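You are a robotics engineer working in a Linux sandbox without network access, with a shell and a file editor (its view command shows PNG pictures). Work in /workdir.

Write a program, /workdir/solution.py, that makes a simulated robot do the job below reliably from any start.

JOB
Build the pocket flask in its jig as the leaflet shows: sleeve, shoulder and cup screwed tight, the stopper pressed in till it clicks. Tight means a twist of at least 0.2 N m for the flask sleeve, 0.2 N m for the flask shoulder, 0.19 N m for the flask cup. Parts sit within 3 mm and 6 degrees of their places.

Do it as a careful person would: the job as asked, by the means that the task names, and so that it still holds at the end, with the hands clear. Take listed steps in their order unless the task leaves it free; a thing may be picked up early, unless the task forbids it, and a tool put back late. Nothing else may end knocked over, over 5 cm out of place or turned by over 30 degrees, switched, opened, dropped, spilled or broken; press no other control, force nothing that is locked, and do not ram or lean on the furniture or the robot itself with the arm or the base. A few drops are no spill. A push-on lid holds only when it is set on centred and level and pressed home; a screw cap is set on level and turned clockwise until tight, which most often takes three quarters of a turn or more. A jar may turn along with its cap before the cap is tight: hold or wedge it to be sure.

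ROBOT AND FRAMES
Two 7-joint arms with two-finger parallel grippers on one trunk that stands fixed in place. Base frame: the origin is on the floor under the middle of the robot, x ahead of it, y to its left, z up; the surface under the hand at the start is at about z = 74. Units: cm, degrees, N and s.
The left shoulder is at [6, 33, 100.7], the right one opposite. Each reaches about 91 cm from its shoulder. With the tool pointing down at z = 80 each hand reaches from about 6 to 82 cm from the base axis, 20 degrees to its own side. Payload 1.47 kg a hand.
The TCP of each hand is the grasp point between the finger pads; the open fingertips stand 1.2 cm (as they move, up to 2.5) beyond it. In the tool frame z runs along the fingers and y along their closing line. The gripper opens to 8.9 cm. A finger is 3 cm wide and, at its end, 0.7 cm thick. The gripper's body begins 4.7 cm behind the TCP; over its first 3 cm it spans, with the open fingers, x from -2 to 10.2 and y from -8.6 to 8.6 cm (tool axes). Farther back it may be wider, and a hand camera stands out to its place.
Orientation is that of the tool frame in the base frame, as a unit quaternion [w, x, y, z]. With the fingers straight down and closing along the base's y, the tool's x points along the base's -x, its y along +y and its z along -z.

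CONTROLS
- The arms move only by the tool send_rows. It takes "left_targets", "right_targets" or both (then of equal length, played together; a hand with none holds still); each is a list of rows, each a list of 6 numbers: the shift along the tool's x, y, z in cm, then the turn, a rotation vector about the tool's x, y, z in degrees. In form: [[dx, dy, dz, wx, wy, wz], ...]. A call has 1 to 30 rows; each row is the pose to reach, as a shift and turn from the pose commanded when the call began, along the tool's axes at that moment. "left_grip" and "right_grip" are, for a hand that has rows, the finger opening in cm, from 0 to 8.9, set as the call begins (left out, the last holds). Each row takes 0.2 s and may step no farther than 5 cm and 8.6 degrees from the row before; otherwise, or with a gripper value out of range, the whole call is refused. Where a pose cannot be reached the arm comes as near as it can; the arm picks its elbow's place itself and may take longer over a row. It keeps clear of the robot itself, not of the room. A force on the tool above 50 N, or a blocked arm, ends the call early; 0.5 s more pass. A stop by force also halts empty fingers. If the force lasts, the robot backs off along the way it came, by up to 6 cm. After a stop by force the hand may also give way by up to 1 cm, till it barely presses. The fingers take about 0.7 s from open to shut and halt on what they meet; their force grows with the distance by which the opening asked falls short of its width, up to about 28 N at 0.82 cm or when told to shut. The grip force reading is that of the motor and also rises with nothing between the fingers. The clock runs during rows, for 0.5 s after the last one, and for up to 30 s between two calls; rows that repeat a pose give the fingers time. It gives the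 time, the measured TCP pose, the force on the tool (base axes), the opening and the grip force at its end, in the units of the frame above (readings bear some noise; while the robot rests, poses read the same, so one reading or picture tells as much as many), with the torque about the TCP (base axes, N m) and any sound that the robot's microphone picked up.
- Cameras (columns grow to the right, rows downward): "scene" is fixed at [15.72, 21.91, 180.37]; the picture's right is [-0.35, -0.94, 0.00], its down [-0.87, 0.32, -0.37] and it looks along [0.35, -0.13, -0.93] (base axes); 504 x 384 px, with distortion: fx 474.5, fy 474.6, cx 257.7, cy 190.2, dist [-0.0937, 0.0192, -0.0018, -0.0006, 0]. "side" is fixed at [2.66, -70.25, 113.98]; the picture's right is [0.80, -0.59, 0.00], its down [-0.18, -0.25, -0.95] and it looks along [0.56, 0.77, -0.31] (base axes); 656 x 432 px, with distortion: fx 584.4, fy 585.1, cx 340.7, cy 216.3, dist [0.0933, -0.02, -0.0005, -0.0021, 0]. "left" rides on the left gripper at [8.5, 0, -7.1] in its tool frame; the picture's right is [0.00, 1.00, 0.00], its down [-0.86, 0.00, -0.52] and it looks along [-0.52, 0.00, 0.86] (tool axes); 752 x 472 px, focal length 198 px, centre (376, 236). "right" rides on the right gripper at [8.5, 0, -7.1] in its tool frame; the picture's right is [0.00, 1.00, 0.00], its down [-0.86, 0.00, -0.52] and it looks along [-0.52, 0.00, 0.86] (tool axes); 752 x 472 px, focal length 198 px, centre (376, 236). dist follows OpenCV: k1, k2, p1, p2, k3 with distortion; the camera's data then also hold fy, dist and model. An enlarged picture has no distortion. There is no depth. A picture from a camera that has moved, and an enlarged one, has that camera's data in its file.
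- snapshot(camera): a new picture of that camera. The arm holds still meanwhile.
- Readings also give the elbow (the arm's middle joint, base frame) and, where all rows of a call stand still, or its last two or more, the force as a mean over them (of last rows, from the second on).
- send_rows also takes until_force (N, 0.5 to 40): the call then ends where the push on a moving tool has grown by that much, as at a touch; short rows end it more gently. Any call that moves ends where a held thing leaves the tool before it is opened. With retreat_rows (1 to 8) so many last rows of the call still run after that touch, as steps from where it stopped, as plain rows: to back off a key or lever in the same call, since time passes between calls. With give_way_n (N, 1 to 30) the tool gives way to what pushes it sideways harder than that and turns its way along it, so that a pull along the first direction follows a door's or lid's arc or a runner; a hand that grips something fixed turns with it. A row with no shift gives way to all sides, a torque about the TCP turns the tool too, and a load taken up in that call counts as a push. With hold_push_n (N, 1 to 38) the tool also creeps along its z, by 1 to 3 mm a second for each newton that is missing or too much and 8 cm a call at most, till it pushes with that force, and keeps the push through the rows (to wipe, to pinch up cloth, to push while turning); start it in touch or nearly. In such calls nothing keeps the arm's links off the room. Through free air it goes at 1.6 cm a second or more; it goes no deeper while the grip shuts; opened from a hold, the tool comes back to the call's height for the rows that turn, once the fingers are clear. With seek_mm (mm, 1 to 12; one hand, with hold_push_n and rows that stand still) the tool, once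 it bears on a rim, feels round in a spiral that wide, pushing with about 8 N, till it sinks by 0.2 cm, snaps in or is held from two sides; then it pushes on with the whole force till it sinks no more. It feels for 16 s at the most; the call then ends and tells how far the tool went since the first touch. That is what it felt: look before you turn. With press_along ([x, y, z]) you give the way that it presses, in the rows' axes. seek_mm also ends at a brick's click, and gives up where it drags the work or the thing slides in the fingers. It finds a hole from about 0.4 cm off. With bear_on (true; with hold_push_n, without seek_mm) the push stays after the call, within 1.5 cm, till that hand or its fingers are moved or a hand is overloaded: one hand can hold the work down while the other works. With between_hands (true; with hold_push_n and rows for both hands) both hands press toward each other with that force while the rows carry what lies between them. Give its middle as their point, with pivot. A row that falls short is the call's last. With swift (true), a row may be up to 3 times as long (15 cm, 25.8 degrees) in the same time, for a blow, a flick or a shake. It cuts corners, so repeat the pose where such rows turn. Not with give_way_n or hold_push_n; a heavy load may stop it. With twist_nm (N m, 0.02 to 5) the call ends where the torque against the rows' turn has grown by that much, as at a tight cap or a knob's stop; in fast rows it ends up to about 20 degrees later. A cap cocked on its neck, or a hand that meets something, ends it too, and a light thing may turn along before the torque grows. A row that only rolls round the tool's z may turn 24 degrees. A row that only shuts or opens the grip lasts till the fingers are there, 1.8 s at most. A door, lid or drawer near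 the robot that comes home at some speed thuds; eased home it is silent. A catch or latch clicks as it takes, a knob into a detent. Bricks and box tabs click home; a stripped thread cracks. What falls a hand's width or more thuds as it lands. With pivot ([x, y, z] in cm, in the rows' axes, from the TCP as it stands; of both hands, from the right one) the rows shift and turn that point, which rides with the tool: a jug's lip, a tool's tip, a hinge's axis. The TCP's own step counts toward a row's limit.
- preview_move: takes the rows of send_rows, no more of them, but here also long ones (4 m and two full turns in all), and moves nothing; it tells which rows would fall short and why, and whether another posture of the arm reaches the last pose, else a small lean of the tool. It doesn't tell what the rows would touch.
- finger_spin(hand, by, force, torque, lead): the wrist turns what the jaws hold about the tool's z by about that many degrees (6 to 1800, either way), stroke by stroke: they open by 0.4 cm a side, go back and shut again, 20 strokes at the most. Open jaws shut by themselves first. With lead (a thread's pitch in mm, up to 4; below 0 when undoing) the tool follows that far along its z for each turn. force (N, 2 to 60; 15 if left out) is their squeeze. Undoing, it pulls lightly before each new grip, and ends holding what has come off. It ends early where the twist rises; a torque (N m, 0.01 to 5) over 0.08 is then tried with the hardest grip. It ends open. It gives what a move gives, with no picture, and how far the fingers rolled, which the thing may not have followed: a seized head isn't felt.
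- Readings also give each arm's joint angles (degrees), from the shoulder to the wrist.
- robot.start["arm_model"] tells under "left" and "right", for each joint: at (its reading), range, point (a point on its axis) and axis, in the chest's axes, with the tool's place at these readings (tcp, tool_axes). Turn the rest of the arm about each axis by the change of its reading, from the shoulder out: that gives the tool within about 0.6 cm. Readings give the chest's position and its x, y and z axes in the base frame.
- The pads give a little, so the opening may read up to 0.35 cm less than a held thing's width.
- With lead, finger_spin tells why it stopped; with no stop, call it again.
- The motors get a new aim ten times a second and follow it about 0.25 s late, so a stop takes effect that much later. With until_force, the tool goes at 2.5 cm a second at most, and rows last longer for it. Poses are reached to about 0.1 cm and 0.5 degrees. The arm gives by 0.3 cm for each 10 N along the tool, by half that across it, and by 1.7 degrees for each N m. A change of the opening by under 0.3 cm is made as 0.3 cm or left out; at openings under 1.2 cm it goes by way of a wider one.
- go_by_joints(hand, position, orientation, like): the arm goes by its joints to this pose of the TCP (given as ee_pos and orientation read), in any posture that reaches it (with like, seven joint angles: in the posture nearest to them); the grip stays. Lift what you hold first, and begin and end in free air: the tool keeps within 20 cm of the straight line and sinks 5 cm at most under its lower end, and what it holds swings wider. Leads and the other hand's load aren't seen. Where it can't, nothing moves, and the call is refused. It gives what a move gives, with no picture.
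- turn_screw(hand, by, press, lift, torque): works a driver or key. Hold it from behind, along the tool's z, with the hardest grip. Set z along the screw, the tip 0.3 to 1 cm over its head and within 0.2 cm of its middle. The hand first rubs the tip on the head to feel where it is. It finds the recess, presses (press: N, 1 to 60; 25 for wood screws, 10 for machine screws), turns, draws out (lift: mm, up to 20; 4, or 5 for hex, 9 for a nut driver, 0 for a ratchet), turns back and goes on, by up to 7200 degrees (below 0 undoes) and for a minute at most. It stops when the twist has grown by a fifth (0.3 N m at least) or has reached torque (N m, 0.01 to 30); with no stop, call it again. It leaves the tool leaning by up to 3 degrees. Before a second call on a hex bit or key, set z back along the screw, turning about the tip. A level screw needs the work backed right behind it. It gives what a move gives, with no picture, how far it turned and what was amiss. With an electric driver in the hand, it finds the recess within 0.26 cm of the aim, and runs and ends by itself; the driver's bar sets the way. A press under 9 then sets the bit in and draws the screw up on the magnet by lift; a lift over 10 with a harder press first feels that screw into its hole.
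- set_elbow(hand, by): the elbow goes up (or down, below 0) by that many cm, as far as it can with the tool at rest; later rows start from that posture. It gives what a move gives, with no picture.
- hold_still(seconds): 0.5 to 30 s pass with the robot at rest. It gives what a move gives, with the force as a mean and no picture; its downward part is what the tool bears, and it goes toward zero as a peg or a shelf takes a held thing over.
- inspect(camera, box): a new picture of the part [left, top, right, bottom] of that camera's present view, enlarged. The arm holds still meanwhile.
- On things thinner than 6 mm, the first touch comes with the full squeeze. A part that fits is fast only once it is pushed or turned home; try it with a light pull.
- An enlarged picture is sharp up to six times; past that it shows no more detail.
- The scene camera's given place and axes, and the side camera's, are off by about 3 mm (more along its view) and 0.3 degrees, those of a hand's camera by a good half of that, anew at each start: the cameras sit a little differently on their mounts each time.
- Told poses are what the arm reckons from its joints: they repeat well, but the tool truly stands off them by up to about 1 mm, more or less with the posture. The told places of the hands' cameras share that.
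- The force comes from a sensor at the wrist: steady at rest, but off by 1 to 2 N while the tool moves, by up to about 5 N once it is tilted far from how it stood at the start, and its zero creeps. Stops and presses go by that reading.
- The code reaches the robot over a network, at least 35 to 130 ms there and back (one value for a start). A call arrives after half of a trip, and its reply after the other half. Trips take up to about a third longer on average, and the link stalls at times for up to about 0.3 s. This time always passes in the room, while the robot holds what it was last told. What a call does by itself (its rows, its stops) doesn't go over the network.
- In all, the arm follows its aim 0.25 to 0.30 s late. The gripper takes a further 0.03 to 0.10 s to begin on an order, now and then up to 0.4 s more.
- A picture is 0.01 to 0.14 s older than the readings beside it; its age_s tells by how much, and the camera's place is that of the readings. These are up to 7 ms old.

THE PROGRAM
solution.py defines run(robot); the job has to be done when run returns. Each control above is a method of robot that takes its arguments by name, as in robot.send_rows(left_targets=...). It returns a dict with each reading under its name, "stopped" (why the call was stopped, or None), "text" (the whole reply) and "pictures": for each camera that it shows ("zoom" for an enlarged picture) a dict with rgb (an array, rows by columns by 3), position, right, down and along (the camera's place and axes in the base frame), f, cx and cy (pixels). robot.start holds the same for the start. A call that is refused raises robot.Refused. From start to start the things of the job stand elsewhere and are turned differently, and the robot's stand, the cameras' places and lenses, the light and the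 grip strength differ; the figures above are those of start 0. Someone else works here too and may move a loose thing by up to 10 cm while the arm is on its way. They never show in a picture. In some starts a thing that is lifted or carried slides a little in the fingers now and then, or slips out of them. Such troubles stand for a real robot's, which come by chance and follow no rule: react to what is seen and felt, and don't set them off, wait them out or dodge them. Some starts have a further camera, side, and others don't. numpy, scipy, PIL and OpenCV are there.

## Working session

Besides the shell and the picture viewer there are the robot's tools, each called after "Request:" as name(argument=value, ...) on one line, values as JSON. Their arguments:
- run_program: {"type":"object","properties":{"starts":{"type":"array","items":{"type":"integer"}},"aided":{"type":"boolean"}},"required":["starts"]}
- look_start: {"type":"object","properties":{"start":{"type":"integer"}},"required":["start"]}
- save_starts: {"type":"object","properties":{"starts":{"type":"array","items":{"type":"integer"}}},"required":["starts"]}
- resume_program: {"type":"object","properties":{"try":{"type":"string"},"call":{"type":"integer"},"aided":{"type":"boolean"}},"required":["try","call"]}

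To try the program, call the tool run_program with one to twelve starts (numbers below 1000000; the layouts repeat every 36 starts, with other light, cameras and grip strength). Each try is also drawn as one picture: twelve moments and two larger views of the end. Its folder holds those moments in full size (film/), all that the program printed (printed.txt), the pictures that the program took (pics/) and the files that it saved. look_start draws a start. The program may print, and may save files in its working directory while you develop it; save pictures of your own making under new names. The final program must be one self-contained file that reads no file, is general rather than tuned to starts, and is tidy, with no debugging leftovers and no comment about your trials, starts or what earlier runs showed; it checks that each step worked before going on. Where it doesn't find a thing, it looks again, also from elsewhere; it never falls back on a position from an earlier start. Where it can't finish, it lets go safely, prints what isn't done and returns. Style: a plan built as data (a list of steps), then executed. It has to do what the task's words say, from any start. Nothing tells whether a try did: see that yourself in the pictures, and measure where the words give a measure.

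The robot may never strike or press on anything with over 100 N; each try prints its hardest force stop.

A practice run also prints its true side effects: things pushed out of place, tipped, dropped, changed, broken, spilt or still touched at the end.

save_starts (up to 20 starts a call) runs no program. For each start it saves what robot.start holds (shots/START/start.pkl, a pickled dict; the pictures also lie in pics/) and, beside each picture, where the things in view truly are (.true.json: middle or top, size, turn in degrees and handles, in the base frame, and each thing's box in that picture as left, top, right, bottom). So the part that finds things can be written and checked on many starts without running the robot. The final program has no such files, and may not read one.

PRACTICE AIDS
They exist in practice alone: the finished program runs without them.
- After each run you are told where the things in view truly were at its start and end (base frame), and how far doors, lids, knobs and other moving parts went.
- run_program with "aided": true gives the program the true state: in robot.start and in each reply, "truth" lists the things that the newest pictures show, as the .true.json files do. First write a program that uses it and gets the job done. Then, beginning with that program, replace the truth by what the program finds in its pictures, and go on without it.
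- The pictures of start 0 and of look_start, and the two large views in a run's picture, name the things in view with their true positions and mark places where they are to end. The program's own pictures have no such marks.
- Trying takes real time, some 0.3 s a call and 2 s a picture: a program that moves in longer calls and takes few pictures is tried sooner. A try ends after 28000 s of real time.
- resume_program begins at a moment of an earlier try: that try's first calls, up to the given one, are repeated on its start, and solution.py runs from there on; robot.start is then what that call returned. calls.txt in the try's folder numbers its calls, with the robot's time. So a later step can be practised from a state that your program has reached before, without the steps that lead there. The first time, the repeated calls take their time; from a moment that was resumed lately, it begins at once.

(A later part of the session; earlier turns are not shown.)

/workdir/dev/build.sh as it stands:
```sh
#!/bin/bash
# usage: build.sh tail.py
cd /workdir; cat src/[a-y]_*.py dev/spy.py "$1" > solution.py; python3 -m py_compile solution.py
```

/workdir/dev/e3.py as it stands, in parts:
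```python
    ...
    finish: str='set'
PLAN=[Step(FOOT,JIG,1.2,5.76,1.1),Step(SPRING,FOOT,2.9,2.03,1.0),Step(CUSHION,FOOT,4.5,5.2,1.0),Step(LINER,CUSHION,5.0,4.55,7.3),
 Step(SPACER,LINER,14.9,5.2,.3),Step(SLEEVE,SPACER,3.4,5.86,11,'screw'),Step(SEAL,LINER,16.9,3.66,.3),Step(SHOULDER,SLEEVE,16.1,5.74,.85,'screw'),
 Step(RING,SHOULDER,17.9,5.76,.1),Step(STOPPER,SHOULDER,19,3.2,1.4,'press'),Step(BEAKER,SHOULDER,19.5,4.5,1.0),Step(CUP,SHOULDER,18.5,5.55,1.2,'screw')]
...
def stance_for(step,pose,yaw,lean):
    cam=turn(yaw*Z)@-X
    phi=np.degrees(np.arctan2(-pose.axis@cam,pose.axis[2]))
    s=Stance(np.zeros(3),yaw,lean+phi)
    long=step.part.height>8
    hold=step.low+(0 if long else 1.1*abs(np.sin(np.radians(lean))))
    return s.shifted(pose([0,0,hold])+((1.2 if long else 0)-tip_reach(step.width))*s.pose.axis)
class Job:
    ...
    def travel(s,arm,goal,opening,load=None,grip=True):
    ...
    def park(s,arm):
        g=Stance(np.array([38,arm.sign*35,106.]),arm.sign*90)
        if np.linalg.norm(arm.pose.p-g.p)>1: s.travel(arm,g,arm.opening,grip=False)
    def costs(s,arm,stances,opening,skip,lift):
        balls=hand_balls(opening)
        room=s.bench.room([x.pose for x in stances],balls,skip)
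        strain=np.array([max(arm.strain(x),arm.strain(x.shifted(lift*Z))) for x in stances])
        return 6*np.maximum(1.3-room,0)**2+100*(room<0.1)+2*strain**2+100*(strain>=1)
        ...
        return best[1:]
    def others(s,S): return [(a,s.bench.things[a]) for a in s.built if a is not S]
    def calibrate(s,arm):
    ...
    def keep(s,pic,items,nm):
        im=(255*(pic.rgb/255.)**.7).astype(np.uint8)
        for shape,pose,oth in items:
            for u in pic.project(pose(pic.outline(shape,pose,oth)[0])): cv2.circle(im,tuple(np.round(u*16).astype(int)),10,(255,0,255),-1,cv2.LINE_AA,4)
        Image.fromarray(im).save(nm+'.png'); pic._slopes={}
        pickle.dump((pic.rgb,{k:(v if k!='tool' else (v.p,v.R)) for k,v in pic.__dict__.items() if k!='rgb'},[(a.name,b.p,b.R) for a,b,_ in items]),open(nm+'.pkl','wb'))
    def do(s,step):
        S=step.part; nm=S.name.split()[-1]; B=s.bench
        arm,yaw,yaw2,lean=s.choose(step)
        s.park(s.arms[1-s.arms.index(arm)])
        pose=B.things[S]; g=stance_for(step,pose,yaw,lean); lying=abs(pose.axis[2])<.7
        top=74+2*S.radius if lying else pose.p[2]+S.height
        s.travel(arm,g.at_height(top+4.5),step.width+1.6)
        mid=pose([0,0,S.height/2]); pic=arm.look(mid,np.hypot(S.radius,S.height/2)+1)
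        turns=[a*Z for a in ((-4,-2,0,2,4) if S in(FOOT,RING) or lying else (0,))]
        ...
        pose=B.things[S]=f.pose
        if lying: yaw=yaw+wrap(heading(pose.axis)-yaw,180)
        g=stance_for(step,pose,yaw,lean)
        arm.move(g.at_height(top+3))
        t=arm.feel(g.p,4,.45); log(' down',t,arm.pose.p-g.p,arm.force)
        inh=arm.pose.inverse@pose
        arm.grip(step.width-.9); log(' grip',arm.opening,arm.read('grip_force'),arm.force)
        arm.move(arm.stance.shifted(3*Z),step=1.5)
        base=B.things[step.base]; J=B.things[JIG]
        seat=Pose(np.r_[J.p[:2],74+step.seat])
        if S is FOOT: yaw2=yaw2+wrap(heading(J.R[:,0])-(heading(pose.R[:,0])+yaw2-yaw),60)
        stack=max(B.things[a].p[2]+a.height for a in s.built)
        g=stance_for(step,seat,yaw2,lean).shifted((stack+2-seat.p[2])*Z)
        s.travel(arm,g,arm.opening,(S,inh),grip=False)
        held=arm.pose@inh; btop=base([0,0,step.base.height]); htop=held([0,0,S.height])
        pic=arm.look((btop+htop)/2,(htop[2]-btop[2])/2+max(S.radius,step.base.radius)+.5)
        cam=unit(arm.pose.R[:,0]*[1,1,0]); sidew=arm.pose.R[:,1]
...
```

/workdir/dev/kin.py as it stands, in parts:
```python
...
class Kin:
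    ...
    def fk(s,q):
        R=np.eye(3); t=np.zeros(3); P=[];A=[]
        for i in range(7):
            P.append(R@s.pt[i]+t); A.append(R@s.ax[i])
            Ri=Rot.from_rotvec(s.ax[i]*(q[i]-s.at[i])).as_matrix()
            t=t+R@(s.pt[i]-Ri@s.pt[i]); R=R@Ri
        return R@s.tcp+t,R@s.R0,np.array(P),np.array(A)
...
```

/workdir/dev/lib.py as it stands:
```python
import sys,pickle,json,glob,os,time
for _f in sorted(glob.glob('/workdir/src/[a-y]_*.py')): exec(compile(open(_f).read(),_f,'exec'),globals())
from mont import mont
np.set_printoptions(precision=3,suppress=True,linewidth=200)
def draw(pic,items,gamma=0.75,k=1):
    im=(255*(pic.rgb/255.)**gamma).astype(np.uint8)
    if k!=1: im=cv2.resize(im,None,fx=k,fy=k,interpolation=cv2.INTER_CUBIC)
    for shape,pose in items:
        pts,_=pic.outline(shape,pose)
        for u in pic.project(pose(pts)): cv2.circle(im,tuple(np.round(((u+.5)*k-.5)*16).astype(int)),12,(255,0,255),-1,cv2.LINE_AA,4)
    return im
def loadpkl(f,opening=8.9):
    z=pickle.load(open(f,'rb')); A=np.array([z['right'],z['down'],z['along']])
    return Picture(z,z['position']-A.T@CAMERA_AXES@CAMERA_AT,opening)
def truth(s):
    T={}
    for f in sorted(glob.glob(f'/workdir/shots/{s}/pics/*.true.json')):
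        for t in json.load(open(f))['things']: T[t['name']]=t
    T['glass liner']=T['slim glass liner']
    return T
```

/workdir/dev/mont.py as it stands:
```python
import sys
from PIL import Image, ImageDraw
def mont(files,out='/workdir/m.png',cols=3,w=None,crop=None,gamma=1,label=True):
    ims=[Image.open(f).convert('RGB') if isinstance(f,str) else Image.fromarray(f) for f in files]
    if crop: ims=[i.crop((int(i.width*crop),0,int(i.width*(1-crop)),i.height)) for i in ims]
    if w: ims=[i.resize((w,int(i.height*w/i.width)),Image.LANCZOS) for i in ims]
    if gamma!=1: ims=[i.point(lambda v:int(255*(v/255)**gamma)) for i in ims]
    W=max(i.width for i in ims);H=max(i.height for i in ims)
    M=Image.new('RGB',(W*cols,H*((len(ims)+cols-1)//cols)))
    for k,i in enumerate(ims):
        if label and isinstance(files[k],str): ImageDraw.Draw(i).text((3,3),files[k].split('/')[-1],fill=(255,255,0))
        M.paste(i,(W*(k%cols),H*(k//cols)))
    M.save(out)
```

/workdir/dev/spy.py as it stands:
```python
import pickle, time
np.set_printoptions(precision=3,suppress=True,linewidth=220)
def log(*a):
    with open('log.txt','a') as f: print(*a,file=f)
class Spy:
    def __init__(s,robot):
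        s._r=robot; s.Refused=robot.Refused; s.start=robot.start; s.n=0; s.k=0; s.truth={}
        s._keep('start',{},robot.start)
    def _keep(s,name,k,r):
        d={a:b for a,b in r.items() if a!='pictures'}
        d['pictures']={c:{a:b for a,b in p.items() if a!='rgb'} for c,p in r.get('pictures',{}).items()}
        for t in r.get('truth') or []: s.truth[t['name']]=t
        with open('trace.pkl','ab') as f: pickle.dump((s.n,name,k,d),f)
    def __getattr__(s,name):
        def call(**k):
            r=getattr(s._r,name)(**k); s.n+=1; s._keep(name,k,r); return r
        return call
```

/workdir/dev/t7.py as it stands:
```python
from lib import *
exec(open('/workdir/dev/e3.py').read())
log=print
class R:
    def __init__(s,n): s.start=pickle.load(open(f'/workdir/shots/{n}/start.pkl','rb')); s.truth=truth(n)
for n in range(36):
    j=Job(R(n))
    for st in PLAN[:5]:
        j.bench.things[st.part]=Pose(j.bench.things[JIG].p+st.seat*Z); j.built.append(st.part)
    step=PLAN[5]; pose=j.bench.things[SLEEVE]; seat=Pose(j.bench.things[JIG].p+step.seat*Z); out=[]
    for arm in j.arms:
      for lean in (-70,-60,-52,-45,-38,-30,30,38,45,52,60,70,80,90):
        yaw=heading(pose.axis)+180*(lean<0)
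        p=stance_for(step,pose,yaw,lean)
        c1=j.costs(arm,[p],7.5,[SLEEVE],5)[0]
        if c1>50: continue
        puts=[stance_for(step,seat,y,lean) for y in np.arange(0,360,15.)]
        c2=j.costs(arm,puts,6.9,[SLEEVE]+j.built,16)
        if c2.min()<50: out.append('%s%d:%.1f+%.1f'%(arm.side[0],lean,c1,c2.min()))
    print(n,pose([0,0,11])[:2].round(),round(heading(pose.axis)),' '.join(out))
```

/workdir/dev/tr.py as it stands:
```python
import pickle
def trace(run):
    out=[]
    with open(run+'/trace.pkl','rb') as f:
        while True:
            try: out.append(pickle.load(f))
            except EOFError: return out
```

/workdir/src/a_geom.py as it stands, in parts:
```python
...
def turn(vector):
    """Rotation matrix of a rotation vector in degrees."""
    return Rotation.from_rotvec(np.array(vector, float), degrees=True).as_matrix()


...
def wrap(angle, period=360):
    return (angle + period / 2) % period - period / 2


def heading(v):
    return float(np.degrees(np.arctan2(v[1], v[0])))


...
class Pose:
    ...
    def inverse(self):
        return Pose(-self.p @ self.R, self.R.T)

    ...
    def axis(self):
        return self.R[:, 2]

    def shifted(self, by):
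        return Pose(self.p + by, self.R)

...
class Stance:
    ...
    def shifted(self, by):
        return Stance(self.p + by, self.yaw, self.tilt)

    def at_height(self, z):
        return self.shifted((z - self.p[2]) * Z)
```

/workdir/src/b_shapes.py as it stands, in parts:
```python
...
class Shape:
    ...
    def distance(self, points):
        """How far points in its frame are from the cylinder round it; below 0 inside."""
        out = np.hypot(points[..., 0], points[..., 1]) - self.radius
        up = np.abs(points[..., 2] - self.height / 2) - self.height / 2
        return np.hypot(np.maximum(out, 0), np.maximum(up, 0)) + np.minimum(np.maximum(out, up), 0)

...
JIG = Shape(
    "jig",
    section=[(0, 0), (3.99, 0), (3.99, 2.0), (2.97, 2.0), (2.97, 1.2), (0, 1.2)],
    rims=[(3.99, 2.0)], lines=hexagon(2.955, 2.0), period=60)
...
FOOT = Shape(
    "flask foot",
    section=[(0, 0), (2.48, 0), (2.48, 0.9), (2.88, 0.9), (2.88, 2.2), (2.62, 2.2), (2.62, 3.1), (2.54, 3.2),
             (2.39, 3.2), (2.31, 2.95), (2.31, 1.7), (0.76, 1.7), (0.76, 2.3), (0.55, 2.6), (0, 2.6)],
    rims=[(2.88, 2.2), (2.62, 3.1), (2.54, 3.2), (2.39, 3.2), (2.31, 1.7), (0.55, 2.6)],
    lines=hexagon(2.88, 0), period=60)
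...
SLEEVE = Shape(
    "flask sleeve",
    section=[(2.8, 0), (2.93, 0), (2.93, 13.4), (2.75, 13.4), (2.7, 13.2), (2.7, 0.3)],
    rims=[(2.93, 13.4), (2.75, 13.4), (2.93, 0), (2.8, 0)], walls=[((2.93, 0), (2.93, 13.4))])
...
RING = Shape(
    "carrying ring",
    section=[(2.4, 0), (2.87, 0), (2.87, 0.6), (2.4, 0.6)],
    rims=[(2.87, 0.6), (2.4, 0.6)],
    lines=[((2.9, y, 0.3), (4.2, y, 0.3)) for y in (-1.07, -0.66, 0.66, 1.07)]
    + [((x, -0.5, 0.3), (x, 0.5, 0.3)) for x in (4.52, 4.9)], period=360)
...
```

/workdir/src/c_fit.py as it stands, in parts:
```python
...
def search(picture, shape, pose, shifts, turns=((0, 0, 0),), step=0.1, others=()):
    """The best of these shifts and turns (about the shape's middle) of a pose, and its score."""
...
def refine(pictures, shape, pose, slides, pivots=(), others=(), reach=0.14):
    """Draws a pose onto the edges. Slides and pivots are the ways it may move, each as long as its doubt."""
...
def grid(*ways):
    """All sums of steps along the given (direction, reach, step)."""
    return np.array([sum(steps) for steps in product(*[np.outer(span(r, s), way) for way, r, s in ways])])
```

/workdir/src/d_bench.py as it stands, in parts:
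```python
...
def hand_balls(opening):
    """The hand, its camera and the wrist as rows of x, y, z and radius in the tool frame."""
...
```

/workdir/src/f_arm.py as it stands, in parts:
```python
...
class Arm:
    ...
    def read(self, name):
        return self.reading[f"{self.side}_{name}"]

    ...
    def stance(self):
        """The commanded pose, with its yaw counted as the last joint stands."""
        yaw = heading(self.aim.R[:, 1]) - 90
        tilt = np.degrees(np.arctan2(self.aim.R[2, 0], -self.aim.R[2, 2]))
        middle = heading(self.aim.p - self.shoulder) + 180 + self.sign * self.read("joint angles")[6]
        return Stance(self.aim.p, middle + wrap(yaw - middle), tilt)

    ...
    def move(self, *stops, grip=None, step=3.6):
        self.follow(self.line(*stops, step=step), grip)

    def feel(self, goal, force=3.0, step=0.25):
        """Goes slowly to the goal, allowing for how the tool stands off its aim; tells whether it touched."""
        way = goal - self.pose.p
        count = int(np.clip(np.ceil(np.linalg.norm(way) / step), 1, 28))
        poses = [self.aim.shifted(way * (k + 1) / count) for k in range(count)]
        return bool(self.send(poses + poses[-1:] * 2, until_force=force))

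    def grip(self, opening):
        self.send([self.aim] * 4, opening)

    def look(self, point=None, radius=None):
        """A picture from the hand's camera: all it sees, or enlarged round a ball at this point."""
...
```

```bash
cd /workdir/dev; sed -i 's/180\*(lean<0)/180*(lean>0)/' t7.py; python3 t7.py
```

```text
0 [55. 38.] -173 
1 [49.  5.] -175 l80:0.7+0.0 l90:0.3+0.0 r-70:1.6+0.0 r70:1.6+0.0 r80:0.4+0.0 r90:0.4+0.1
2 [81. 19.] -33 
3 [48. 28.] -7 l52:0.0+0.0 l60:0.0+0.0 l70:0.0+0.0 l80:0.0+0.0 l90:0.2+0.0
4 [59. 26.] 128 l-70:1.3+0.0 l-60:1.1+0.0 l60:1.1+0.0 l70:1.3+0.0 l80:0.3+0.0 l90:0.1+0.0
5 [46. 10.] -46 l90:6.5+0.1 r90:6.4+0.0
6 [75. 38.] -8 l90:0.0+0.0
7 [60. 50.] 95 l80:0.0+0.1 l90:0.0+0.1
8 [56. 39.] 168 
9 [43. 35.] 88 l-70:0.0+0.0 l-60:3.5+0.0 l60:3.2+0.0 l70:0.0+0.0 l80:0.1+0.0 l90:0.5+0.1
10 [46. 44.] -58 l-70:0.1+0.0 l-60:0.4+0.0 l-52:0.7+0.0 l-45:1.0+0.0 l-38:1.2+0.0 l-30:1.6+0.0 l52:0.0+0.0 l60:0.0+0.0 l70:0.0+0.1 l80:0.0+0.1 l90:0.3+0.1
11 [50. 32.] -36 l-70:1.7+0.0 l52:0.0+0.0 l60:0.0+0.0 l70:0.0+0.1 l80:0.0+0.0 l90:0.1+0.1
12 [51. 44.] 50 l80:0.0+0.0 l90:0.0+0.1
13 [55. 32.] 19 l52:0.0+0.0 l60:0.0+0.0 l70:0.0+0.1 l80:0.0+0.0 l90:0.0+0.1
14 [56. 42.] -177 
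15 [80. 28.] 29 
16 [71. 33.] -46 l-70:2.2+0.0 l70:2.2+0.0 l80:0.1+0.0 l90:0.1+0.0
17 [43. 28.] 58 l-70:0.3+0.0 l-60:0.8+0.0 l-52:1.1+0.0 l-45:3.9+0.0 l52:0.0+0.0 l60:0.0+0.0 l70:0.0+0.0 l80:0.0+0.0 l90:0.5+0.0 r90:1.9+0.0
18 [76. 44.] 53 l90:0.8+0.0
19 [75. 41.] -144 l-70:0.1+0.0 l-60:1.7+0.0 l60:1.7+0.0 l70:0.9+0.0 l80:1.0+0.0 l90:1.0+0.0
20 [45. 22.] -56 l-70:1.5+0.0 l-60:1.9+0.0 l52:0.0+0.0 l60:0.0+0.0 l70:0.0+0.0 l80:0.0+0.1 l90:0.3+0.2 r-70:0.0+0.1 r-60:0.0+0.0 r-52:0.0+0.0 r-45:0.5+0.0 r52:0.0+0.0 r60:0.0+0.0 r70:0.0+0.1 r80:0.0+0.3 r90:0.0+0.5
21 [59. 29.] 35 l-70:1.1+0.0 l-60:1.3+0.0 l-52:1.3+0.0 l-45:1.2+0.0 l52:0.0+0.0 l60:0.0+0.0 l70:0.0+0.0 l80:0.0+0.0 l90:0.0+0.1
22 [78. 19.] 38 
23 [73. 36.] 83 l80:0.0+0.0 l90:0.0+0.1
24 [67. 26.] -119 l-70:0.0+0.2 l-60:0.0+0.1 l-52:0.1+0.0 l-45:0.4+0.0 l-38:0.8+0.0 l-30:1.5+0.0 l52:0.1+0.0 l60:0.0+0.1 l70:0.0+0.2 l80:0.0+0.0 l90:0.0+0.2 r-52:1.2+0.0
25 [56. 12.] -147 l-70:0.3+0.0 l-60:0.3+0.0 l-52:1.4+0.1 l52:1.4+0.1 l60:0.3+0.0 l70:0.3+0.0 l80:0.1+0.0 l90:0.0+0.1 r-70:1.5+0.0
26 [59. 32.] -123 l-70:0.3+0.0 l-60:0.3+0.0 l-52:1.3+0.0 l52:1.3+0.0 l60:0.3+0.0 l70:0.3+0.0 l80:0.1+0.0 l90:0.0+0.0
27 [76. 32.] -16 l90:0.1+0.2
28 [53. 38.] 11 l52:0.0+0.0 l60:0.0+0.0 l70:0.0+0.0 l80:0.0+0.0 l90:0.0+0.0
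29 [44. 23.] 152 r-70:0.0+0.0 r-60:0.0+0.0 r-52:0.0+0.0 r-45:0.0+0.0 r-38:0.0+0.0 r-30:0.2+0.0 r52:0.0+0.0 r60:0.0+0.0 r70:0.0+0.0 r80:0.0+0.0 r90:0.0+0.0
30 [50. 32.] -169 r-60:0.6+0.0 r-52:0.0+0.0 r-45:0.0+0.0 r-38:0.6+0.0 r-30:1.9+0.0 r52:0.1+0.0 r60:0.6+0.0
31 [70.  6.] -75 l90:0.2+0.0
32 [63. 52.] 56 
33 [64. 33.] 44 l-70:0.6+0.0 l-60:0.8+0.0 l60:0.0+0.0 l70:0.0+0.0 l80:0.0+0.0 l90:0.0+0.1
34 [43.  9.] -65 l-70:1.9+0.0 l52:5.7+0.0 l60:0.0+0.0 l70:0.0+0.0 l80:0.0+0.0 l90:0.1+0.0 r-70:0.0+0.0 r-60:0.0+0.0 r-52:6.1+0.0 r52:6.1+0.0 r60:0.0+0.0 r70:0.0+0.0 r80:0.0+0.0 r90:0.0+0.0
35 [44. 36.] -5 l52:0.0+0.0 l60:0.0+0.0 l70:0.0+0.1 l80:0.0+0.1 l90:0.5+0.1
```

```bash
cd /workdir; python3 - <<'E'
s=open('dev/e3.py').read()
a=s.index('    def costs(s,'); b=s.index('    def others(s,S)')
s=s[:a]+'''    def costs(s,arm,step,pose,yaws,lean,opening,skip,lift):
        stances=[stance_for(step,pose,y,lean) for y in yaws]
        room=s.bench.room([x.pose for x in stances],hand_balls(opening),skip)
        strain=np.array([max(arm.strain(x),arm.strain(x.shifted(lift*Z))) for x in stances])
        return 6*np.maximum(1.3-room,0)**2+100*(room<0.1)+2*strain**2+100*(strain>=1)+np.array([abs(x.tilt) for x in stances])*(.08 if abs(lean)<35 else .02)
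    def choose(s,step,goals,skip=(),lift=5):
        pose=s.bench.things[step.part]; best=(90,)
        def yaws_of(pose,lean): return np.array([heading(pose.axis)+180*(lean>0)]) if abs(pose.axis[2])<.7 else np.arange(0,360,10.)
        leans=(0,8,-8,15,-15,22,-22,30) if pose.axis[2]>.7 else [k*a for k in(1,-1) for a in range(45,121,10)]
        for arm,lean in product(s.arms,leans):
            yaws=yaws_of(pose,lean)
            c1=s.costs(arm,step,pose,yaws,lean,step.width+1.6,[step.part],5)+.01*np.linalg.norm(pose.p-arm.shoulder)
            if step.part is RING: c1+=100*(np.abs(np.sin(np.radians(yaws+90)))>.55)
            for goal in goals:
                if c1.min()>best[0] or goal.axis[2]>.7 and abs(lean)>86: break
                ys=yaws_of(goal,lean)
                c2=s.costs(arm,step,goal,ys,lean,step.width+1.0,[step.part,*skip],lift)
                tot=c1[:,None]+c2+np.abs(wrap(yaws[:,None]-ys))*(10 if step.part is RING else .002)
                i,j=np.unravel_index(tot.argmin(),tot.shape)
                if tot[i,j]<best[0]: best=(tot[i,j],arm,yaws[i],ys[j],lean,goal)
        if len(best)==1: return None
        log('choose',step.part.name,round(best[0],2),best[1].side,np.array(best[2:5]),best[5].p,best[5].axis)
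        return best[1:]
    def spots(s,S,radius):
        B=s.bench; J=B.things[JIG].p; here=B.things[S]([0,0,S.height/2])
        P=J+[0,0,1]+grid((X,19,2),(Y,42,2))
        free=np.min([a.distance(p.inverse(P)) for a,p in B.things.items() if a is not S]+[np.linalg.norm(P-J,axis=1)-11,B.wall-10-P[:,1],np.linalg.norm(P-J-[6,-21,0],axis=1)-9],axis=0)
        d=np.min([np.linalg.norm((P-a.shoulder)[:,:2],axis=1) for a in s.arms],axis=0)
        cost=np.maximum(radius+3-free,0)+100*(free<radius+.7)+.03*np.linalg.norm(P-here,axis=1)+.3*np.maximum(np.abs(d-50)-7,0)
        out=[]
        for i in np.argsort(cost):
            if cost[i]<90 and len(out)<4 and all(np.linalg.norm(P[i]-q)>7 for q in out): out.append(P[i])
        return [np.r_[p[:2],74] for p in out]
    def stand_up(s,step):
        S=step.part; B=s.bench
        for _ in range(3):
            if B.things[S].axis[2]>.7: return
            way=s.choose(step,[Pose(p) for p in s.spots(S,S.radius)])
            if not way:
                goals=[]
                for p in s.spots(S,np.hypot(S.radius,S.height/2)):
                    arm=min(s.arms,key=lambda a:np.linalg.norm(a.shoulder-p))
                    R=turn((heading(p-arm.shoulder)-arm.sign*55)*Z)@turn(90*Y)
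                    goals.append(Pose(p+S.radius*Z-R[:,2]*S.height/2,R))
                way=s.choose(step,goals)
            arm,yaw,yaw2,lean,goal=way
            if s.dry: B.things[S]=goal; continue
            inh,_=s.pick(step,arm,yaw,lean)
            g=stance_for(step,goal,yaw2,lean)
            s.travel(arm,g.shifted(5*Z),arm.opening,(S,inh),grip=False)
            held=arm.pose@inh; pic=arm.look(); s.keep(pic,[(S,held,[])],'relay%d'%s.robot.n)
            arm.move(g.shifted(1*Z),step=2); t=arm.feel(g.p-.6*Z,3,.2)
            log(' relay',t,(arm.pose@inh).p-goal.p,arm.force,arm.read('joint angles'),arm.read('elbow'))
            arm.grip(step.width+2); B.things[S]=goal
            arm.move(arm.stance.shifted(-5*arm.aim.axis+2*Z),step=2)
    dry=False
'''+s[b:]
a=s.index('    def do(s,step):'); b=s.index('        base=B.things[step.base]')
s=s[:a]+'''    def pick(s,step,arm,yaw,lean):
        S=step.part; nm=S.name.split()[-1]; B=s.bench
        s.park(s.arms[1-s.arms.index(arm)])
        pose=B.things[S]; g=stance_for(step,pose,yaw,lean); lying=abs(pose.axis[2])<.7
        top=74+2*S.radius if lying else pose.p[2]+S.height
        s.travel(arm,g.at_height(top+4.5),step.width+1.6)
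        mid=pose([0,0,S.height/2]); pic=arm.look(mid,np.hypot(S.radius,S.height/2)+1)
        turns=[a*Z for a in ((-4,-2,0,2,4) if S in(FOOT,RING) or lying else (0,))]
        f=refine([pic],S,search(pic,S,pose,grid((X,.6,.1),(Y,.6,.1)),turns)[0],[X,Y,.02*Z],[3*Z]*(len(turns)>1))
        s.keep(pic,[(S,f.pose,[])],nm+'_0_%d'%s.robot.n)
        log(nm,'seen',f.pose.p-pose.p,f.match,heading(f.pose.R[:,0])-heading(pose.R[:,0]))
        pose=B.things[S]=f.pose
        if lying: yaw=yaw+wrap(heading(pose.axis)-yaw,180)
        g=stance_for(step,pose,yaw,lean)
        arm.move(g.at_height(top+3))
        t=arm.feel(g.p,4,.45); log(' down',t,arm.pose.p-g.p,arm.force)
        inh=arm.pose.inverse@pose
        arm.grip(step.width-.9); log(' grip',arm.opening,arm.read('grip_force'),arm.force)
        arm.move(arm.stance.shifted(3*Z),step=1.5)
        return inh,pose
    def do(s,step):
        S=step.part; nm=S.name.split()[-1]; B=s.bench
        s.stand_up(step)
        arm,yaw,yaw2,lean,_=s.choose(step,[Pose(B.things[JIG].p+step.seat*Z)],s.built,16 if S is SLEEVE else 5)
        if s.dry: B.things[S]=_; s.built.append(S); return
        inh,pose=s.pick(step,arm,yaw,lean)
'''+s[b:]
s=s.replace('4.55,7.3','4.55,8.4').replace('5.86,11,','5.86,11.4,')
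open('dev/e3.py','w').write(s)
E
cd dev; cat > t6.py <<'E'
from lib import *
exec(open('/workdir/dev/e3.py').read())
def log(*a):
    if a[2]>2.5 or 'sleeve' in a[1]: print(*a)
class R:
    def __init__(s,n): s.start=pickle.load(open(f'/workdir/shots/{n}/start.pkl','rb')); s.truth=truth(n)
for n in map(int,sys.argv[1:]):
    print('==',n); j=Job(R(n)); j.dry=True
    for st in PLAN:
        try: j.do(st)
        except TypeError: print('NONE',st.part.name)
E
time python3 t6.py 0 3 5 13 | sed 's/np.float64//g'
```

```text
== 0
choose flask sleeve 5.37 left [-173.  130.  -85.] [50.35 38.9  74.  ] [0. 0. 1.]
choose flask sleeve 0.52 left [60. 60.  0.] [56.35  8.9  77.4 ] [0. 0. 1.]
== 3
choose flask sleeve 2.52 left [173. 260.  55.] [55.35 24.9  74.  ] [0. 0. 1.]
choose flask sleeve 0.57 left [50. 50.  0.] [51.35 -1.1  77.4 ] [0. 0. 1.]
== 5
choose flask sleeve 4.34 right [-46. 310. -75.] [38.35  3.9  74.  ] [0. 0. 1.]
choose flask sleeve 0.51 left [20. 20.  0.] [56.35  3.9  77.4 ] [0. 0. 1.]
== 13
choose flask sleeve 2.44 left [199. 260.  55.] [59.35 29.9  74.  ] [0. 0. 1.]
choose flask sleeve 0.6 left [50. 50.  0.] [51.35  3.9  77.4 ] [0. 0. 1.]
real	0m24.103s
user	0m22.007s
sys	0m0.842s
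```

```bash
cd /workdir; dev/build.sh dev/e3.py
```

```text
(no output)
```

Request:
run_program(starts=[3,13], aided=true)

```text
start 3: the program ran to its end; ended at 50 s after 23 calls; force stops 0; side effects: none; picture: runs/011_start3/film.png
truly, at the start (base frame, cm): flask foot middle [40.0, 16.2, 75.6], turned 71.0 degrees; foot spring middle [45.6, -36.6, 74.8], turned 47.0 degrees; liner cushion middle [38.1, 37.3, 75.1], turned 91.0 degrees; slim glass liner middle [59.2, 26.4, 80.2], turned -76.0 degrees; spacer ring middle [64.3, 9.0, 74.6], turned -17.0 degrees; neck seal middle [36.8, -18.3, 74.4], turned -48.0 degrees; carrying ring middle [57.5, -25.6, 76.3], turned -90.0 degrees; inner beaker middle [39.4, -10.4, 75.3], turned 53.0 degrees; flask sleeve middle [44.1, 28.5, 76.9], turned -7.0 degrees; flask shoulder middle [34.7, -27.7, 76.0], turned -88.0 degrees; flask stopper middle [46.5, -25.5, 75.3], turned -134.0 degrees; flask cup middle [48.8, -14.8, 76.0], turned 105.0 degrees; test flask middle [59.5, -55.0, 83.9], turned -90.0 degrees; temperature probe middle [48.7, -51.4, 74.7], turned 0.0 degrees; leaflet middle [82.1, 8.3, 87.3], turned -92.0 degrees; temperature probe middle [40.7, -51.4, 74.7], turned 0.0 degrees
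truly, at the end (base frame, cm): flask foot middle [40.0, 16.2, 75.6], turned 71.0 degrees; foot spring middle [45.6, -36.6, 74.8], turned 47.0 degrees; liner cushion middle [38.1, 37.3, 75.1], turned 91.0 degrees; slim glass liner middle [59.2, 26.4, 80.2], turned -76.0 degrees; spacer ring middle [64.3, 9.0, 74.6], turned -17.0 degrees; neck seal middle [36.8, -18.3, 74.4], turned -48.0 degrees; carrying ring middle [57.5, -25.6, 76.3], turned -90.0 degrees; inner beaker middle [39.4, -10.4, 75.3], turned 53.0 degrees; flask sleeve middle [44.1, 28.5, 76.9], turned -7.0 degrees; flask shoulder middle [34.7, -27.7, 76.0], turned -88.0 degrees; flask stopper middle [46.5, -25.5, 75.3], turned -134.0 degrees; flask cup middle [48.8, -14.8, 76.0], turned 105.0 degrees; temperature probe middle [40.7, -51.4, 74.7], turned 0.0 degrees; temperature probe middle [32.7, -51.4, 74.7], turned 0.0 degrees; temperature probe middle [36.7, -52.6, 74.7], turned 0.0 degrees; test flask middle [59.5, -55.0, 83.9], turned -90.0 degrees

start 13: the program ran to its end; ended at 59 s after 27 calls; force stops 1, the hardest at 50 N; side effects: none; picture: runs/011_start13/film.png
truly, at the start (base frame, cm): flask foot middle [34.5, 23.9, 75.6], turned 100.0 degrees; foot spring middle [47.5, -18.7, 74.8], turned 83.0 degrees; liner cushion middle [59.6, 13.2, 75.1], turned 78.0 degrees; slim glass liner middle [64.8, -7.4, 80.2], turned -37.0 degrees; spacer ring middle [36.7, 13.5, 74.6], turned 67.0 degrees; neck seal middle [33.9, -11.9, 74.4], turned -166.0 degrees; carrying ring middle [57.5, -20.6, 76.3], turned -90.0 degrees; inner beaker middle [41.8, -32.8, 75.3], turned -107.0 degrees; flask sleeve middle [50.7, 30.4, 76.9], turned 19.0 degrees; flask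 shoulder middle [51.4, -5.9, 76.0], turned -54.0 degrees; flask stopper middle [41.3, -6.8, 75.3], turned 94.0 degrees; flask cup middle [64.2, 2.3, 76.0], turned 134.0 degrees; test flask middle [59.5, -50.0, 83.9], turned -90.0 degrees; leaflet middle [81.8, 1.9, 87.3], turned -95.0 degrees; temperature probe middle [40.7, -46.4, 74.7], turned 0.0 degrees
truly, at the end (base frame, cm): flask foot middle [34.5, 23.9, 75.6], turned 100.0 degrees; foot spring middle [47.5, -18.7, 74.8], turned 83.0 degrees; liner cushion middle [59.6, 13.2, 75.1], turned 78.0 degrees; slim glass liner middle [64.8, -7.4, 80.2], turned -37.0 degrees; spacer ring middle [36.7, 13.5, 74.6], turned 67.0 degrees; neck seal middle [33.9, -11.9, 74.4], turned -166.0 degrees; carrying ring middle [57.5, -20.6, 76.3], turned -90.0 degrees; inner beaker middle [41.8, -32.8, 75.3], turned -107.0 degrees; flask sleeve middle [50.7, 30.4, 76.9], turned 19.0 degrees; flask shoulder middle [51.4, -5.9, 76.0], turned -54.0 degrees; flask stopper middle [41.3, -6.8, 75.3], turned 94.0 degrees; flask cup middle [64.2, 2.3, 76.0], turned 134.0 degrees
```

```bash
cd /workdir; cat runs/011_start3/log.txt runs/011_start13/log.txt; cd dev; python3 - <<'E'
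from tr import trace
for r in ('011_start3','011_start13'):
  for n,name,k,d in trace('/workdir/runs/'+r):
    if 'left_ee_pos' in d: print(n,name,len(k.get('left_targets',k.get('right_targets',[]))),d['time_s'],d['left_ee_pos'],d['left_joint angles'],d['left_elbow'],d['right_ee_pos'],d['stopped'])
E
```

```text
cal right [51.319 -0.843 74.074] 0.99644128113879 0.13413680784388962
cal right [51.55  -0.952 74.079] 0.9715302491103203 0.1799656425103575
mount [51.435 -0.897  0.111 -0.064  0.076]
cal left [51.572 -1.086 74.009] 0.9928825622775801 0.29353441444797357
cal left [51.357 -0.885 73.989] 0.9466192170818505 0.22923174833680462
mount [51.464 -0.985 -0.016  0.146 -0.001]
choose flask foot 0.65 right [110. 110.   0.] [51.464 -0.985 75.2  ] [0. 0. 1.]
TROUBLE stopped in row 11 (left hand): the arm was blocked (forearm on something outside); the commanded pose is now the measured one
cal right [51.521  4.167 73.905] 0.9822064056939501 -0.22540590874729838
cal right [51.505  3.776 73.872] 0.9786476868327402 -0.29889608044916166
mount [51.513  3.972  0.147  0.128 -0.112]
cal left [51.5    4.025 73.905] 1.0 -0.04955418808875709
cal left [51.487  4.076 73.914] 0.9608540925266904 -0.007806723299071375
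mount [51.494  4.05  -0.018  0.019 -0.09 ]
choose flask foot 0.69 right [120. 120.   0.] [51.494  4.05  75.2  ] [0. 0. 1.]
TROUBLE stopped in row 12 (right hand): the force on the tool passed its limit at 50 N (the readings are from after the stop); the commanded pose is now the measured one
0 start 0 0.0 [48.39, 22.86, 99.85] [31.6, -7.8, -17.2, 119.8, -2.5, 67.7, -164.5] [7.7, 33.81, 130.41] [49.68, -22.69, 99.4] None
1 send_rows 12 3.1 [40.36, 32.18, 105.97] [17.1, -27.4, -12.3, 127.1, -5.8, 79.5, -103.3] [-2.2, 36.71, 129.11] [49.68, -22.69, 99.4] None
2 send_rows 5 4.7 [38.04, 34.99, 106.0] [11.3, -31.5, -11.2, 129.9, -5.9, 81.3, -87.4] [-4.51, 36.11, 128.4] [49.68, -22.68, 99.4] None
3 send_rows 12 7.8 [38.05, 34.98, 106.0] [11.3, -31.5, -11.2, 129.9, -5.9, 81.3, -87.4] [-4.51, 36.11, 128.4] [50.27, -14.49, 99.35] None
4 send_rows 12 10.9 [38.05, 34.98, 106.01] [11.3, -31.5, -11.2, 129.9, -5.9, 81.3, -87.4] [-4.51, 36.11, 128.4] [50.94, -6.53, 99.45] None
5 send_rows 12 13.9 [38.05, 34.98, 106.0] [11.3, -31.5, -11.2, 129.9, -5.9, 81.3, -87.4] [-4.51, 36.11, 128.4] [51.38, -1.18, 87.96] None
6 set_elbow 0 15.4 [38.05, 34.98, 106.0] [11.3, -31.5, -11.2, 129.9, -5.9, 81.3, -87.4] [-4.51, 36.11, 128.4] [51.35, -1.12, 87.89] None
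7 send_rows 3 16.7 [38.05, 34.99, 106.0] [11.3, -31.5, -11.2, 129.9, -5.9, 81.3, -87.4] [-4.51, 36.11, 128.4] [51.35, -1.07, 85.03] None
9 send_rows 12 19.9 [38.05, 34.99, 106.0] [11.3, -31.5, -11.2, 129.9, -5.9, 81.3, -87.4] [-4.51, 36.11, 128.4] [51.34, -1.09, 85.0] None
10 send_rows 12 23.0 [38.05, 34.99, 106.0] [11.3, -31.5, -11.2, 129.9, -5.9, 81.3, -87.4] [-4.51, 36.11, 128.4] [51.36, -1.07, 84.98] None
11 send_rows 3 24.2 [38.05, 34.99, 106.0] [11.3, -31.5, -11.2, 129.9, -5.9, 81.3, -87.4] [-4.51, 36.11, 128.4] [51.37, -1.09, 84.99] None
13 send_rows 12 27.5 [38.05, 34.98, 106.0] [11.3, -31.5, -11.2, 129.9, -5.9, 81.3, -87.4] [-4.51, 36.11, 128.4] [44.1, -19.61, 106.02] None
14 send_rows 7 29.5 [38.05, 34.99, 106.0] [11.3, -31.5, -11.2, 129.9, -5.9, 81.3, -87.4] [-4.51, 36.11, 128.4] [38.06, -34.99, 106.03] None
15 send_rows 12 32.9 [51.41, -0.91, 102.52] [30.1, 18.2, 8.2, 84.2, -2.6, 78.0, -88.4] [17.81, 25.3, 126.9] [38.07, -34.96, 106.03] None
16 send_rows 7 35.0 [51.46, -0.85, 84.98] [29.3, 25.9, 8.4, 102.7, -4.7, 51.7, -87.0] [20.8, 23.81, 124.8] [38.07, -34.94, 106.03] None
18 send_rows 12 38.2 [51.5, -0.91, 85.05] [41.3, 25.8, -5.4, 102.5, 3.2, 51.9, -12.9] [19.4, 21.81, 124.79] [38.07, -34.94, 106.03] None
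19 send_rows 12 41.4 [51.43, -0.97, 85.05] [54.7, 27.1, -20.6, 102.4, 11.8, 52.4, 68.0] [17.71, 19.6, 124.49] [38.07, -34.94, 106.03] None
20 send_rows 4 42.8 [51.44, -0.87, 85.0] [56.6, 27.4, -22.9, 102.6, 13.1, 52.5, 81.4] [17.5, 19.28, 124.51] [38.07, -34.94, 106.03] None
22 send_rows 12 46.5 [47.35, 9.85, 106.0] [51.9, -1.4, -22.4, 103.2, -0.4, 77.9, 39.6] [10.09, 30.99, 130.1] [38.07, -34.95, 106.03] None
23 send_rows 12 50.0 [41.26, 26.01, 105.9] [50.5, -28.1, -30.7, 124.3, -14.6, 80.7, -29.6] [1.82, 42.3, 128.7] [38.07, -34.94, 106.03] stopped in row 11 (left hand): the arm was blocked (forearm on something outside); the commanded pose is now the measured one
0 start 0 0.0 [44.03, 14.38, 102.16] [40.1, -10.8, -12.9, 119.2, -2.5, 71.5, -151.7] [6.4, 34.18, 130.39] [42.6, -18.17, 107.63] None
1 send_rows 12 3.1 [38.91, 31.6, 106.05] [19.8, -30.3, -13.4, 128.8, -6.6, 80.7, -95.7] [-3.31, 37.6, 128.6] [42.6, -18.18, 107.63] None
2 send_rows 5 4.7 [38.0, 35.06, 106.0] [14.8, -32.2, -13.9, 130.1, -7.3, 81.3, -86.0] [-4.59, 37.11, 128.21] [42.6, -18.16, 107.63] None
3 send_rows 12 7.8 [38.0, 35.05, 106.0] [14.8, -32.2, -13.9, 130.1, -7.3, 81.3, -86.1] [-4.59, 37.11, 128.21] [45.97, -9.63, 107.6] None
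4 send_rows 12 10.8 [38.01, 35.04, 106.0] [14.8, -32.2, -13.9, 130.1, -7.3, 81.3, -86.0] [-4.59, 37.11, 128.21] [49.41, -1.07, 107.64] None
5 send_rows 12 13.8 [38.0, 35.04, 106.0] [14.8, -32.2, -13.9, 130.1, -7.3, 81.3, -86.1] [-4.59, 37.11, 128.21] [51.37, 3.91, 91.53] None
6 set_elbow 0 15.1 [38.01, 35.04, 105.99] [14.8, -32.2, -13.9, 130.1, -7.3, 81.3, -86.0] [-4.59, 37.11, 128.21] [51.32, 3.87, 91.47] None
7 send_rows 4 16.6 [38.01, 35.05, 106.0] [14.8, -32.2, -13.9, 130.1, -7.3, 81.3, -86.1] [-4.59, 37.11, 128.21] [51.4, 3.95, 84.99] None
9 send_rows 12 20.0 [38.01, 35.05, 106.0] [14.8, -32.2, -13.9, 130.1, -7.3, 81.3, -86.1] [-4.59, 37.11, 128.21] [51.34, 3.97, 85.03] None
10 send_rows 12 23.0 [38.01, 35.05, 106.0] [14.8, -32.2, -13.9, 130.1, -7.3, 81.3, -86.1] [-4.59, 37.11, 128.21] [51.33, 3.99, 85.0] None
11 send_rows 4 24.5 [38.01, 35.05, 106.0] [14.8, -32.2, -13.9, 130.1, -7.3, 81.3, -86.1] [-4.59, 37.11, 128.21] [51.31, 3.92, 85.02] None
13 send_rows 12 27.7 [38.01, 35.05, 106.0] [14.8, -32.2, -13.9, 130.1, -7.3, 81.3, -86.1] [-4.59, 37.11, 128.21] [44.65, -15.65, 105.91] None
14 send_rows 9 30.2 [37.98, 35.06, 106.0] [14.8, -32.2, -13.9, 130.1, -7.4, 81.3, -86.1] [-4.59, 37.11, 128.21] [37.99, -34.97, 105.98] None
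15 send_rows 12 33.2 [51.52, 3.91, 99.01] [30.5, 13.0, 2.2, 96.9, -0.4, 70.4, -89.6] [16.0, 26.92, 128.11] [37.98, -34.96, 105.98] None
16 send_rows 6 35.0 [51.48, 4.03, 84.93] [29.9, 21.0, 2.8, 109.9, -1.6, 49.2, -88.9] [19.2, 25.1, 126.21] [37.99, -34.97, 105.97] None
18 send_rows 12 38.3 [51.53, 4.04, 84.98] [41.9, 21.3, -10.3, 109.8, 4.9, 49.4, -10.9] [18.1, 23.41, 126.1] [37.99, -34.97, 105.97] None
19 send_rows 12 41.3 [51.51, 3.96, 85.03] [55.4, 22.8, -25.1, 109.7, 12.7, 49.9, 73.7] [16.8, 21.3, 125.89] [37.99, -34.97, 105.97] None
20 send_rows 4 42.8 [51.52, 4.01, 84.98] [56.4, 23.3, -26.3, 109.2, 13.1, 50.6, 81.0] [16.81, 20.99, 125.71] [37.99, -34.97, 105.97] None
22 send_rows 12 46.6 [47.37, 13.33, 105.92] [52.9, -4.6, -26.2, 106.3, -2.2, 77.9, 40.3] [9.28, 32.49, 130.31] [38.0, -34.97, 105.97] None
23 send_rows 12 49.7 [39.33, 31.88, 105.98] [58.7, -41.0, -40.1, 127.0, -25.0, 87.0, -47.8] [0.52, 48.61, 125.39] [37.99, -34.97, 105.97] None
24 set_elbow 0 51.2 [39.34, 31.87, 105.98] [17.0, -29.1, -11.7, 128.3, -5.7, 80.4, -67.6] [-3.0, 36.9, 128.8] [37.99, -34.98, 105.97] None
25 send_rows 5 52.9 [37.99, 35.04, 105.99] [18.6, -32.7, -16.7, 130.0, -8.9, 81.7, -84.2] [-4.49, 38.1, 128.08] [37.99, -34.96, 105.97] None
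26 send_rows 12 55.9 [37.97, 35.04, 105.99] [18.6, -32.7, -16.7, 130.1, -9.0, 81.6, -84.1] [-4.49, 38.1, 128.08] [36.02, -1.3, 105.91] None
27 send_rows 12 58.9 [37.98, 36.48, 105.34] [17.7, -31.3, -20.5, 129.3, -6.4, 82.1, -86.0] [-3.89, 38.1, 128.31] [35.92, 23.78, 104.21] stopped in row 12 (right hand): the force on the tool passed its limit at 50 N (the readings are from after the stop); the commanded pose is now the measured one
```

```bash
cd /workdir/dev; cat > t8.py <<'E'
from lib import *
from tr import trace
from kin import Kin
def sim(K,q,poses,W,lam):
    for P in poses:
        for it in range(30):
            p1,R1,Pt,A=K.fk(q)
            e=np.r_[P.p-p1,20*Rotation.from_matrix(P.R@R1.T).as_rotvec()]
            if np.linalg.norm(e)<.02: break
            J=np.vstack([np.cross(A,p1-Pt).T,20*A.T])
            dq=W*(J.T@np.linalg.solve((J*W)@J.T+lam*np.eye(6),e)); dq*=min(1,.06/np.abs(dq).max()); q=q+dq
    return q
for r in ('011_start3','011_start13'):
  T=[t for t in trace('/workdir/runs/'+r) if 'left_ee_pos' in t[3]]
  for (n0,_,_,d0),(n,name,k,d) in zip(T,T[1:]):
    if name!='send_rows' or d['stopped']: continue
    side='left' if 'left_targets' in k else 'right'
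    K=Kin(T[0][3]['arm_model'][side]); q=np.radians(d0[side+'_joint angles']); p,R,_,_=K.fk(q); P0=Pose(p,R)
    poses=[P0@Pose(np.array(x[:3]),turn(x[3:])) for x in k[side+'_targets']]
    q1=np.degrees(sim(K,q,poses,np.ones(7),1.))
    print(n,side,np.array(d0[side+'_joint angles'])[[0,2]],'->',np.array(d[side+'_joint angles']),'err',(q1-d[side+'_joint angles']).round(0))
E
python3 t8.py
```

```text
1 left [ 31.6 -17.2] -> [  17.1  -27.4  -12.3  127.1   -5.8   79.5 -103.3] err [ 1.  0. -1. -0. -0.  0. -0.]
2 left [ 17.1 -12.3] -> [ 11.3 -31.5 -11.2 129.9  -5.9  81.3 -87.4] err [-0. -1.  0.  1. -0. -0.  0.]
3 right [ 75.2 -58.6] -> [ 70.8   1.5 -48.5 111.3   1.1  67.7 -70.2] err [ 3. -0. -4.  0.  0. -0. -0.]
4 right [ 70.8 -48.5] -> [ 80.3  14.8 -55.7 101.2  13.   70.8  17.6] err [-3. -1.  4.  0. -2. -0.  1.]
5 right [ 80.3 -55.7] -> [ 81.7  33.2 -55.5 102.9  31.2  60.7  69.4] err [ 0.  0. -1. -0.  0.  0. -0.]
7 right [ 49.1 -15.7] -> [ 48.7  24.2 -15.2 106.    8.   50.8  84.6] err [ 0.  0. -0. -0.  0.  0.  0.]
9 right [ 48.7 -15.2] -> [ 34.9  23.4   0.2 106.3  -0.2  50.2   0.1] err [ 1.  0. -1. -0.  1.  0. -0.]
10 right [34.9  0.2] -> [ 21.2  24.3  15.6 106.   -8.2  50.7 -84.3] err [ 1. -0. -1.  0.  0. -0. -1.]
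11 right [21.2 15.6] -> [ 21.2  24.2  15.5 106.   -8.2  50.7 -84.1] err [ 0.  0.  0.  0.  0.  0. -0.]
13 right [21.2 15.5] -> [  9.6 -14.7   8.6 116.8   2.   78.  -88.6] err [ 1. -0. -1.  0.  0. -0.  1.]
14 right [9.6 8.6] -> [  3.3 -31.   -5.3 130.   -2.7  81.  -90.7] err [-3.  0.  2.  0.  1. -0. -1.]
15 left [ 11.3 -11.2] -> [ 30.1  18.2   8.2  84.2  -2.6  78.  -88.4] err [ 1. -0. -1.  0.  0. -0. -0.]
16 left [30.1  8.2] -> [ 29.3  25.9   8.4 102.7  -4.7  51.7 -87. ] err [ 1. -0. -1. -0.  1.  0. -0.]
18 left [29.3  8.4] -> [ 41.3  25.8  -5.4 102.5   3.2  51.9 -12.9] err [-0. -0.  1.  0. -1. -0.  0.]
19 left [41.3 -5.4] -> [ 54.7  27.1 -20.6 102.4  11.8  52.4  68. ] err [-1. -0.  1. -0. -0.  0.  0.]
20 left [ 54.7 -20.6] -> [ 56.6  27.4 -22.9 102.6  13.1  52.5  81.4] err [ 0.  0. -0. -0.  0.  0. -0.]
22 left [ 56.6 -22.9] -> [ 51.9  -1.4 -22.4 103.2  -0.4  77.9  39.6] err [ 3.  0. -3. -0. -0.  0.  0.]
1 left [ 40.1 -12.9] -> [ 19.8 -30.3 -13.4 128.8  -6.6  80.7 -95.7] err [ 1.  0. -0. -0. -0.  0.  0.]
2 left [ 19.8 -13.4] -> [ 14.8 -32.2 -13.9 130.1  -7.3  81.3 -86. ] err [-0. -0. -0.  0.  0.  0.  0.]
3 right [ 82.9 -47.8] -> [ 72.1  -3.9 -40.2 102.3  -2.6  80.9 -58.2] err [ 3. -0. -3. -0. -0. -0.  0.]
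4 right [ 72.1 -40.2] -> [ 73.3  16.8 -45.1  82.9  11.9  85.4  27.2] err [-1. -1.  1.  1. -1. -0.  0.]
5 right [ 73.3 -45.1] -> [ 77.2  33.6 -48.8  91.8  26.8  67.2  73.1] err [-0. -0.  1.  0. -0. -0.  1.]
7 right [ 60.4 -25.9] -> [ 59.4  31.1 -24.2  97.3  15.   54.6  80.7] err [ 0.  0. -0.  0.  0.  0. -0.]
9 right [ 59.4 -24.2] -> [46.7 29.  -8.8 97.8  5.3 53.4  7.6] err [ 1.  0. -1. -0.  1.  0. -0.]
10 right [46.7 -8.8] -> [ 34.6  28.8   5.5  97.9  -3.3  53.2 -73.3] err [-1.  0.  1. -0. -0.  0.  0.]
11 right [34.6  5.5] -> [ 32.3  29.1   8.1  97.4  -5.   53.9 -86.5] err [ 0. -0. -0.  0.  0. -1. -0.]
13 right [32.3  8.1] -> [ 20.8 -11.    2.9 113.5   0.9  77.3 -86.2] err [ 2.  0. -2. -1. -1.  0.  1.]
14 right [20.8  2.9] -> [ 11.9 -31.9 -11.8 130.2  -6.   81.1 -87.4] err [-3.  0.  2.  0.  1. -0. -1.]
15 left [ 14.8 -13.9] -> [ 30.5  13.    2.2  96.9  -0.4  70.4 -89.6] err [ 1. -0. -1.  1.  0. -0. -0.]
16 left [30.5  2.2] -> [ 29.9  21.    2.8 109.9  -1.6  49.2 -88.9] err [ 1.  0. -1. -0.  1.  0. -0.]
18 left [29.9  2.8] -> [ 41.9  21.3 -10.3 109.8   4.9  49.4 -10.9] err [-1. -0.  1.  0. -1. -0.  0.]
19 left [ 41.9 -10.3] -> [ 55.4  22.8 -25.1 109.7  12.7  49.9  73.7] err [-1.  0.  1. -0. -1.  0.  1.]
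20 left [ 55.4 -25.1] -> [ 56.4  23.3 -26.3 109.2  13.1  50.6  81. ] err [ 0. -0. -0.  0.  0. -1. -0.]
22 left [ 56.4 -26.3] -> [ 52.9  -4.6 -26.2 106.3  -2.2  77.9  40.3] err [ 3.  0. -3. -1.  0.  0.  0.]
23 left [ 52.9 -26.2] -> [ 58.7 -41.  -40.1 127.  -25.   87.  -47.8] err [-3.  2.  2.  0.  2. -1. -2.]
25 left [ 17.  -11.7] -> [ 18.6 -32.7 -16.7 130.   -8.9  81.7 -84.2] err [-0. -0.  0.  0. -0. -0. -0.]
26 right [ 11.9 -11.8] -> [  8.6 -10.2  34.7 110.7   5.8  77.9  37.4] err [-1. -1.  1.  0.  1. -0. -1.]
```

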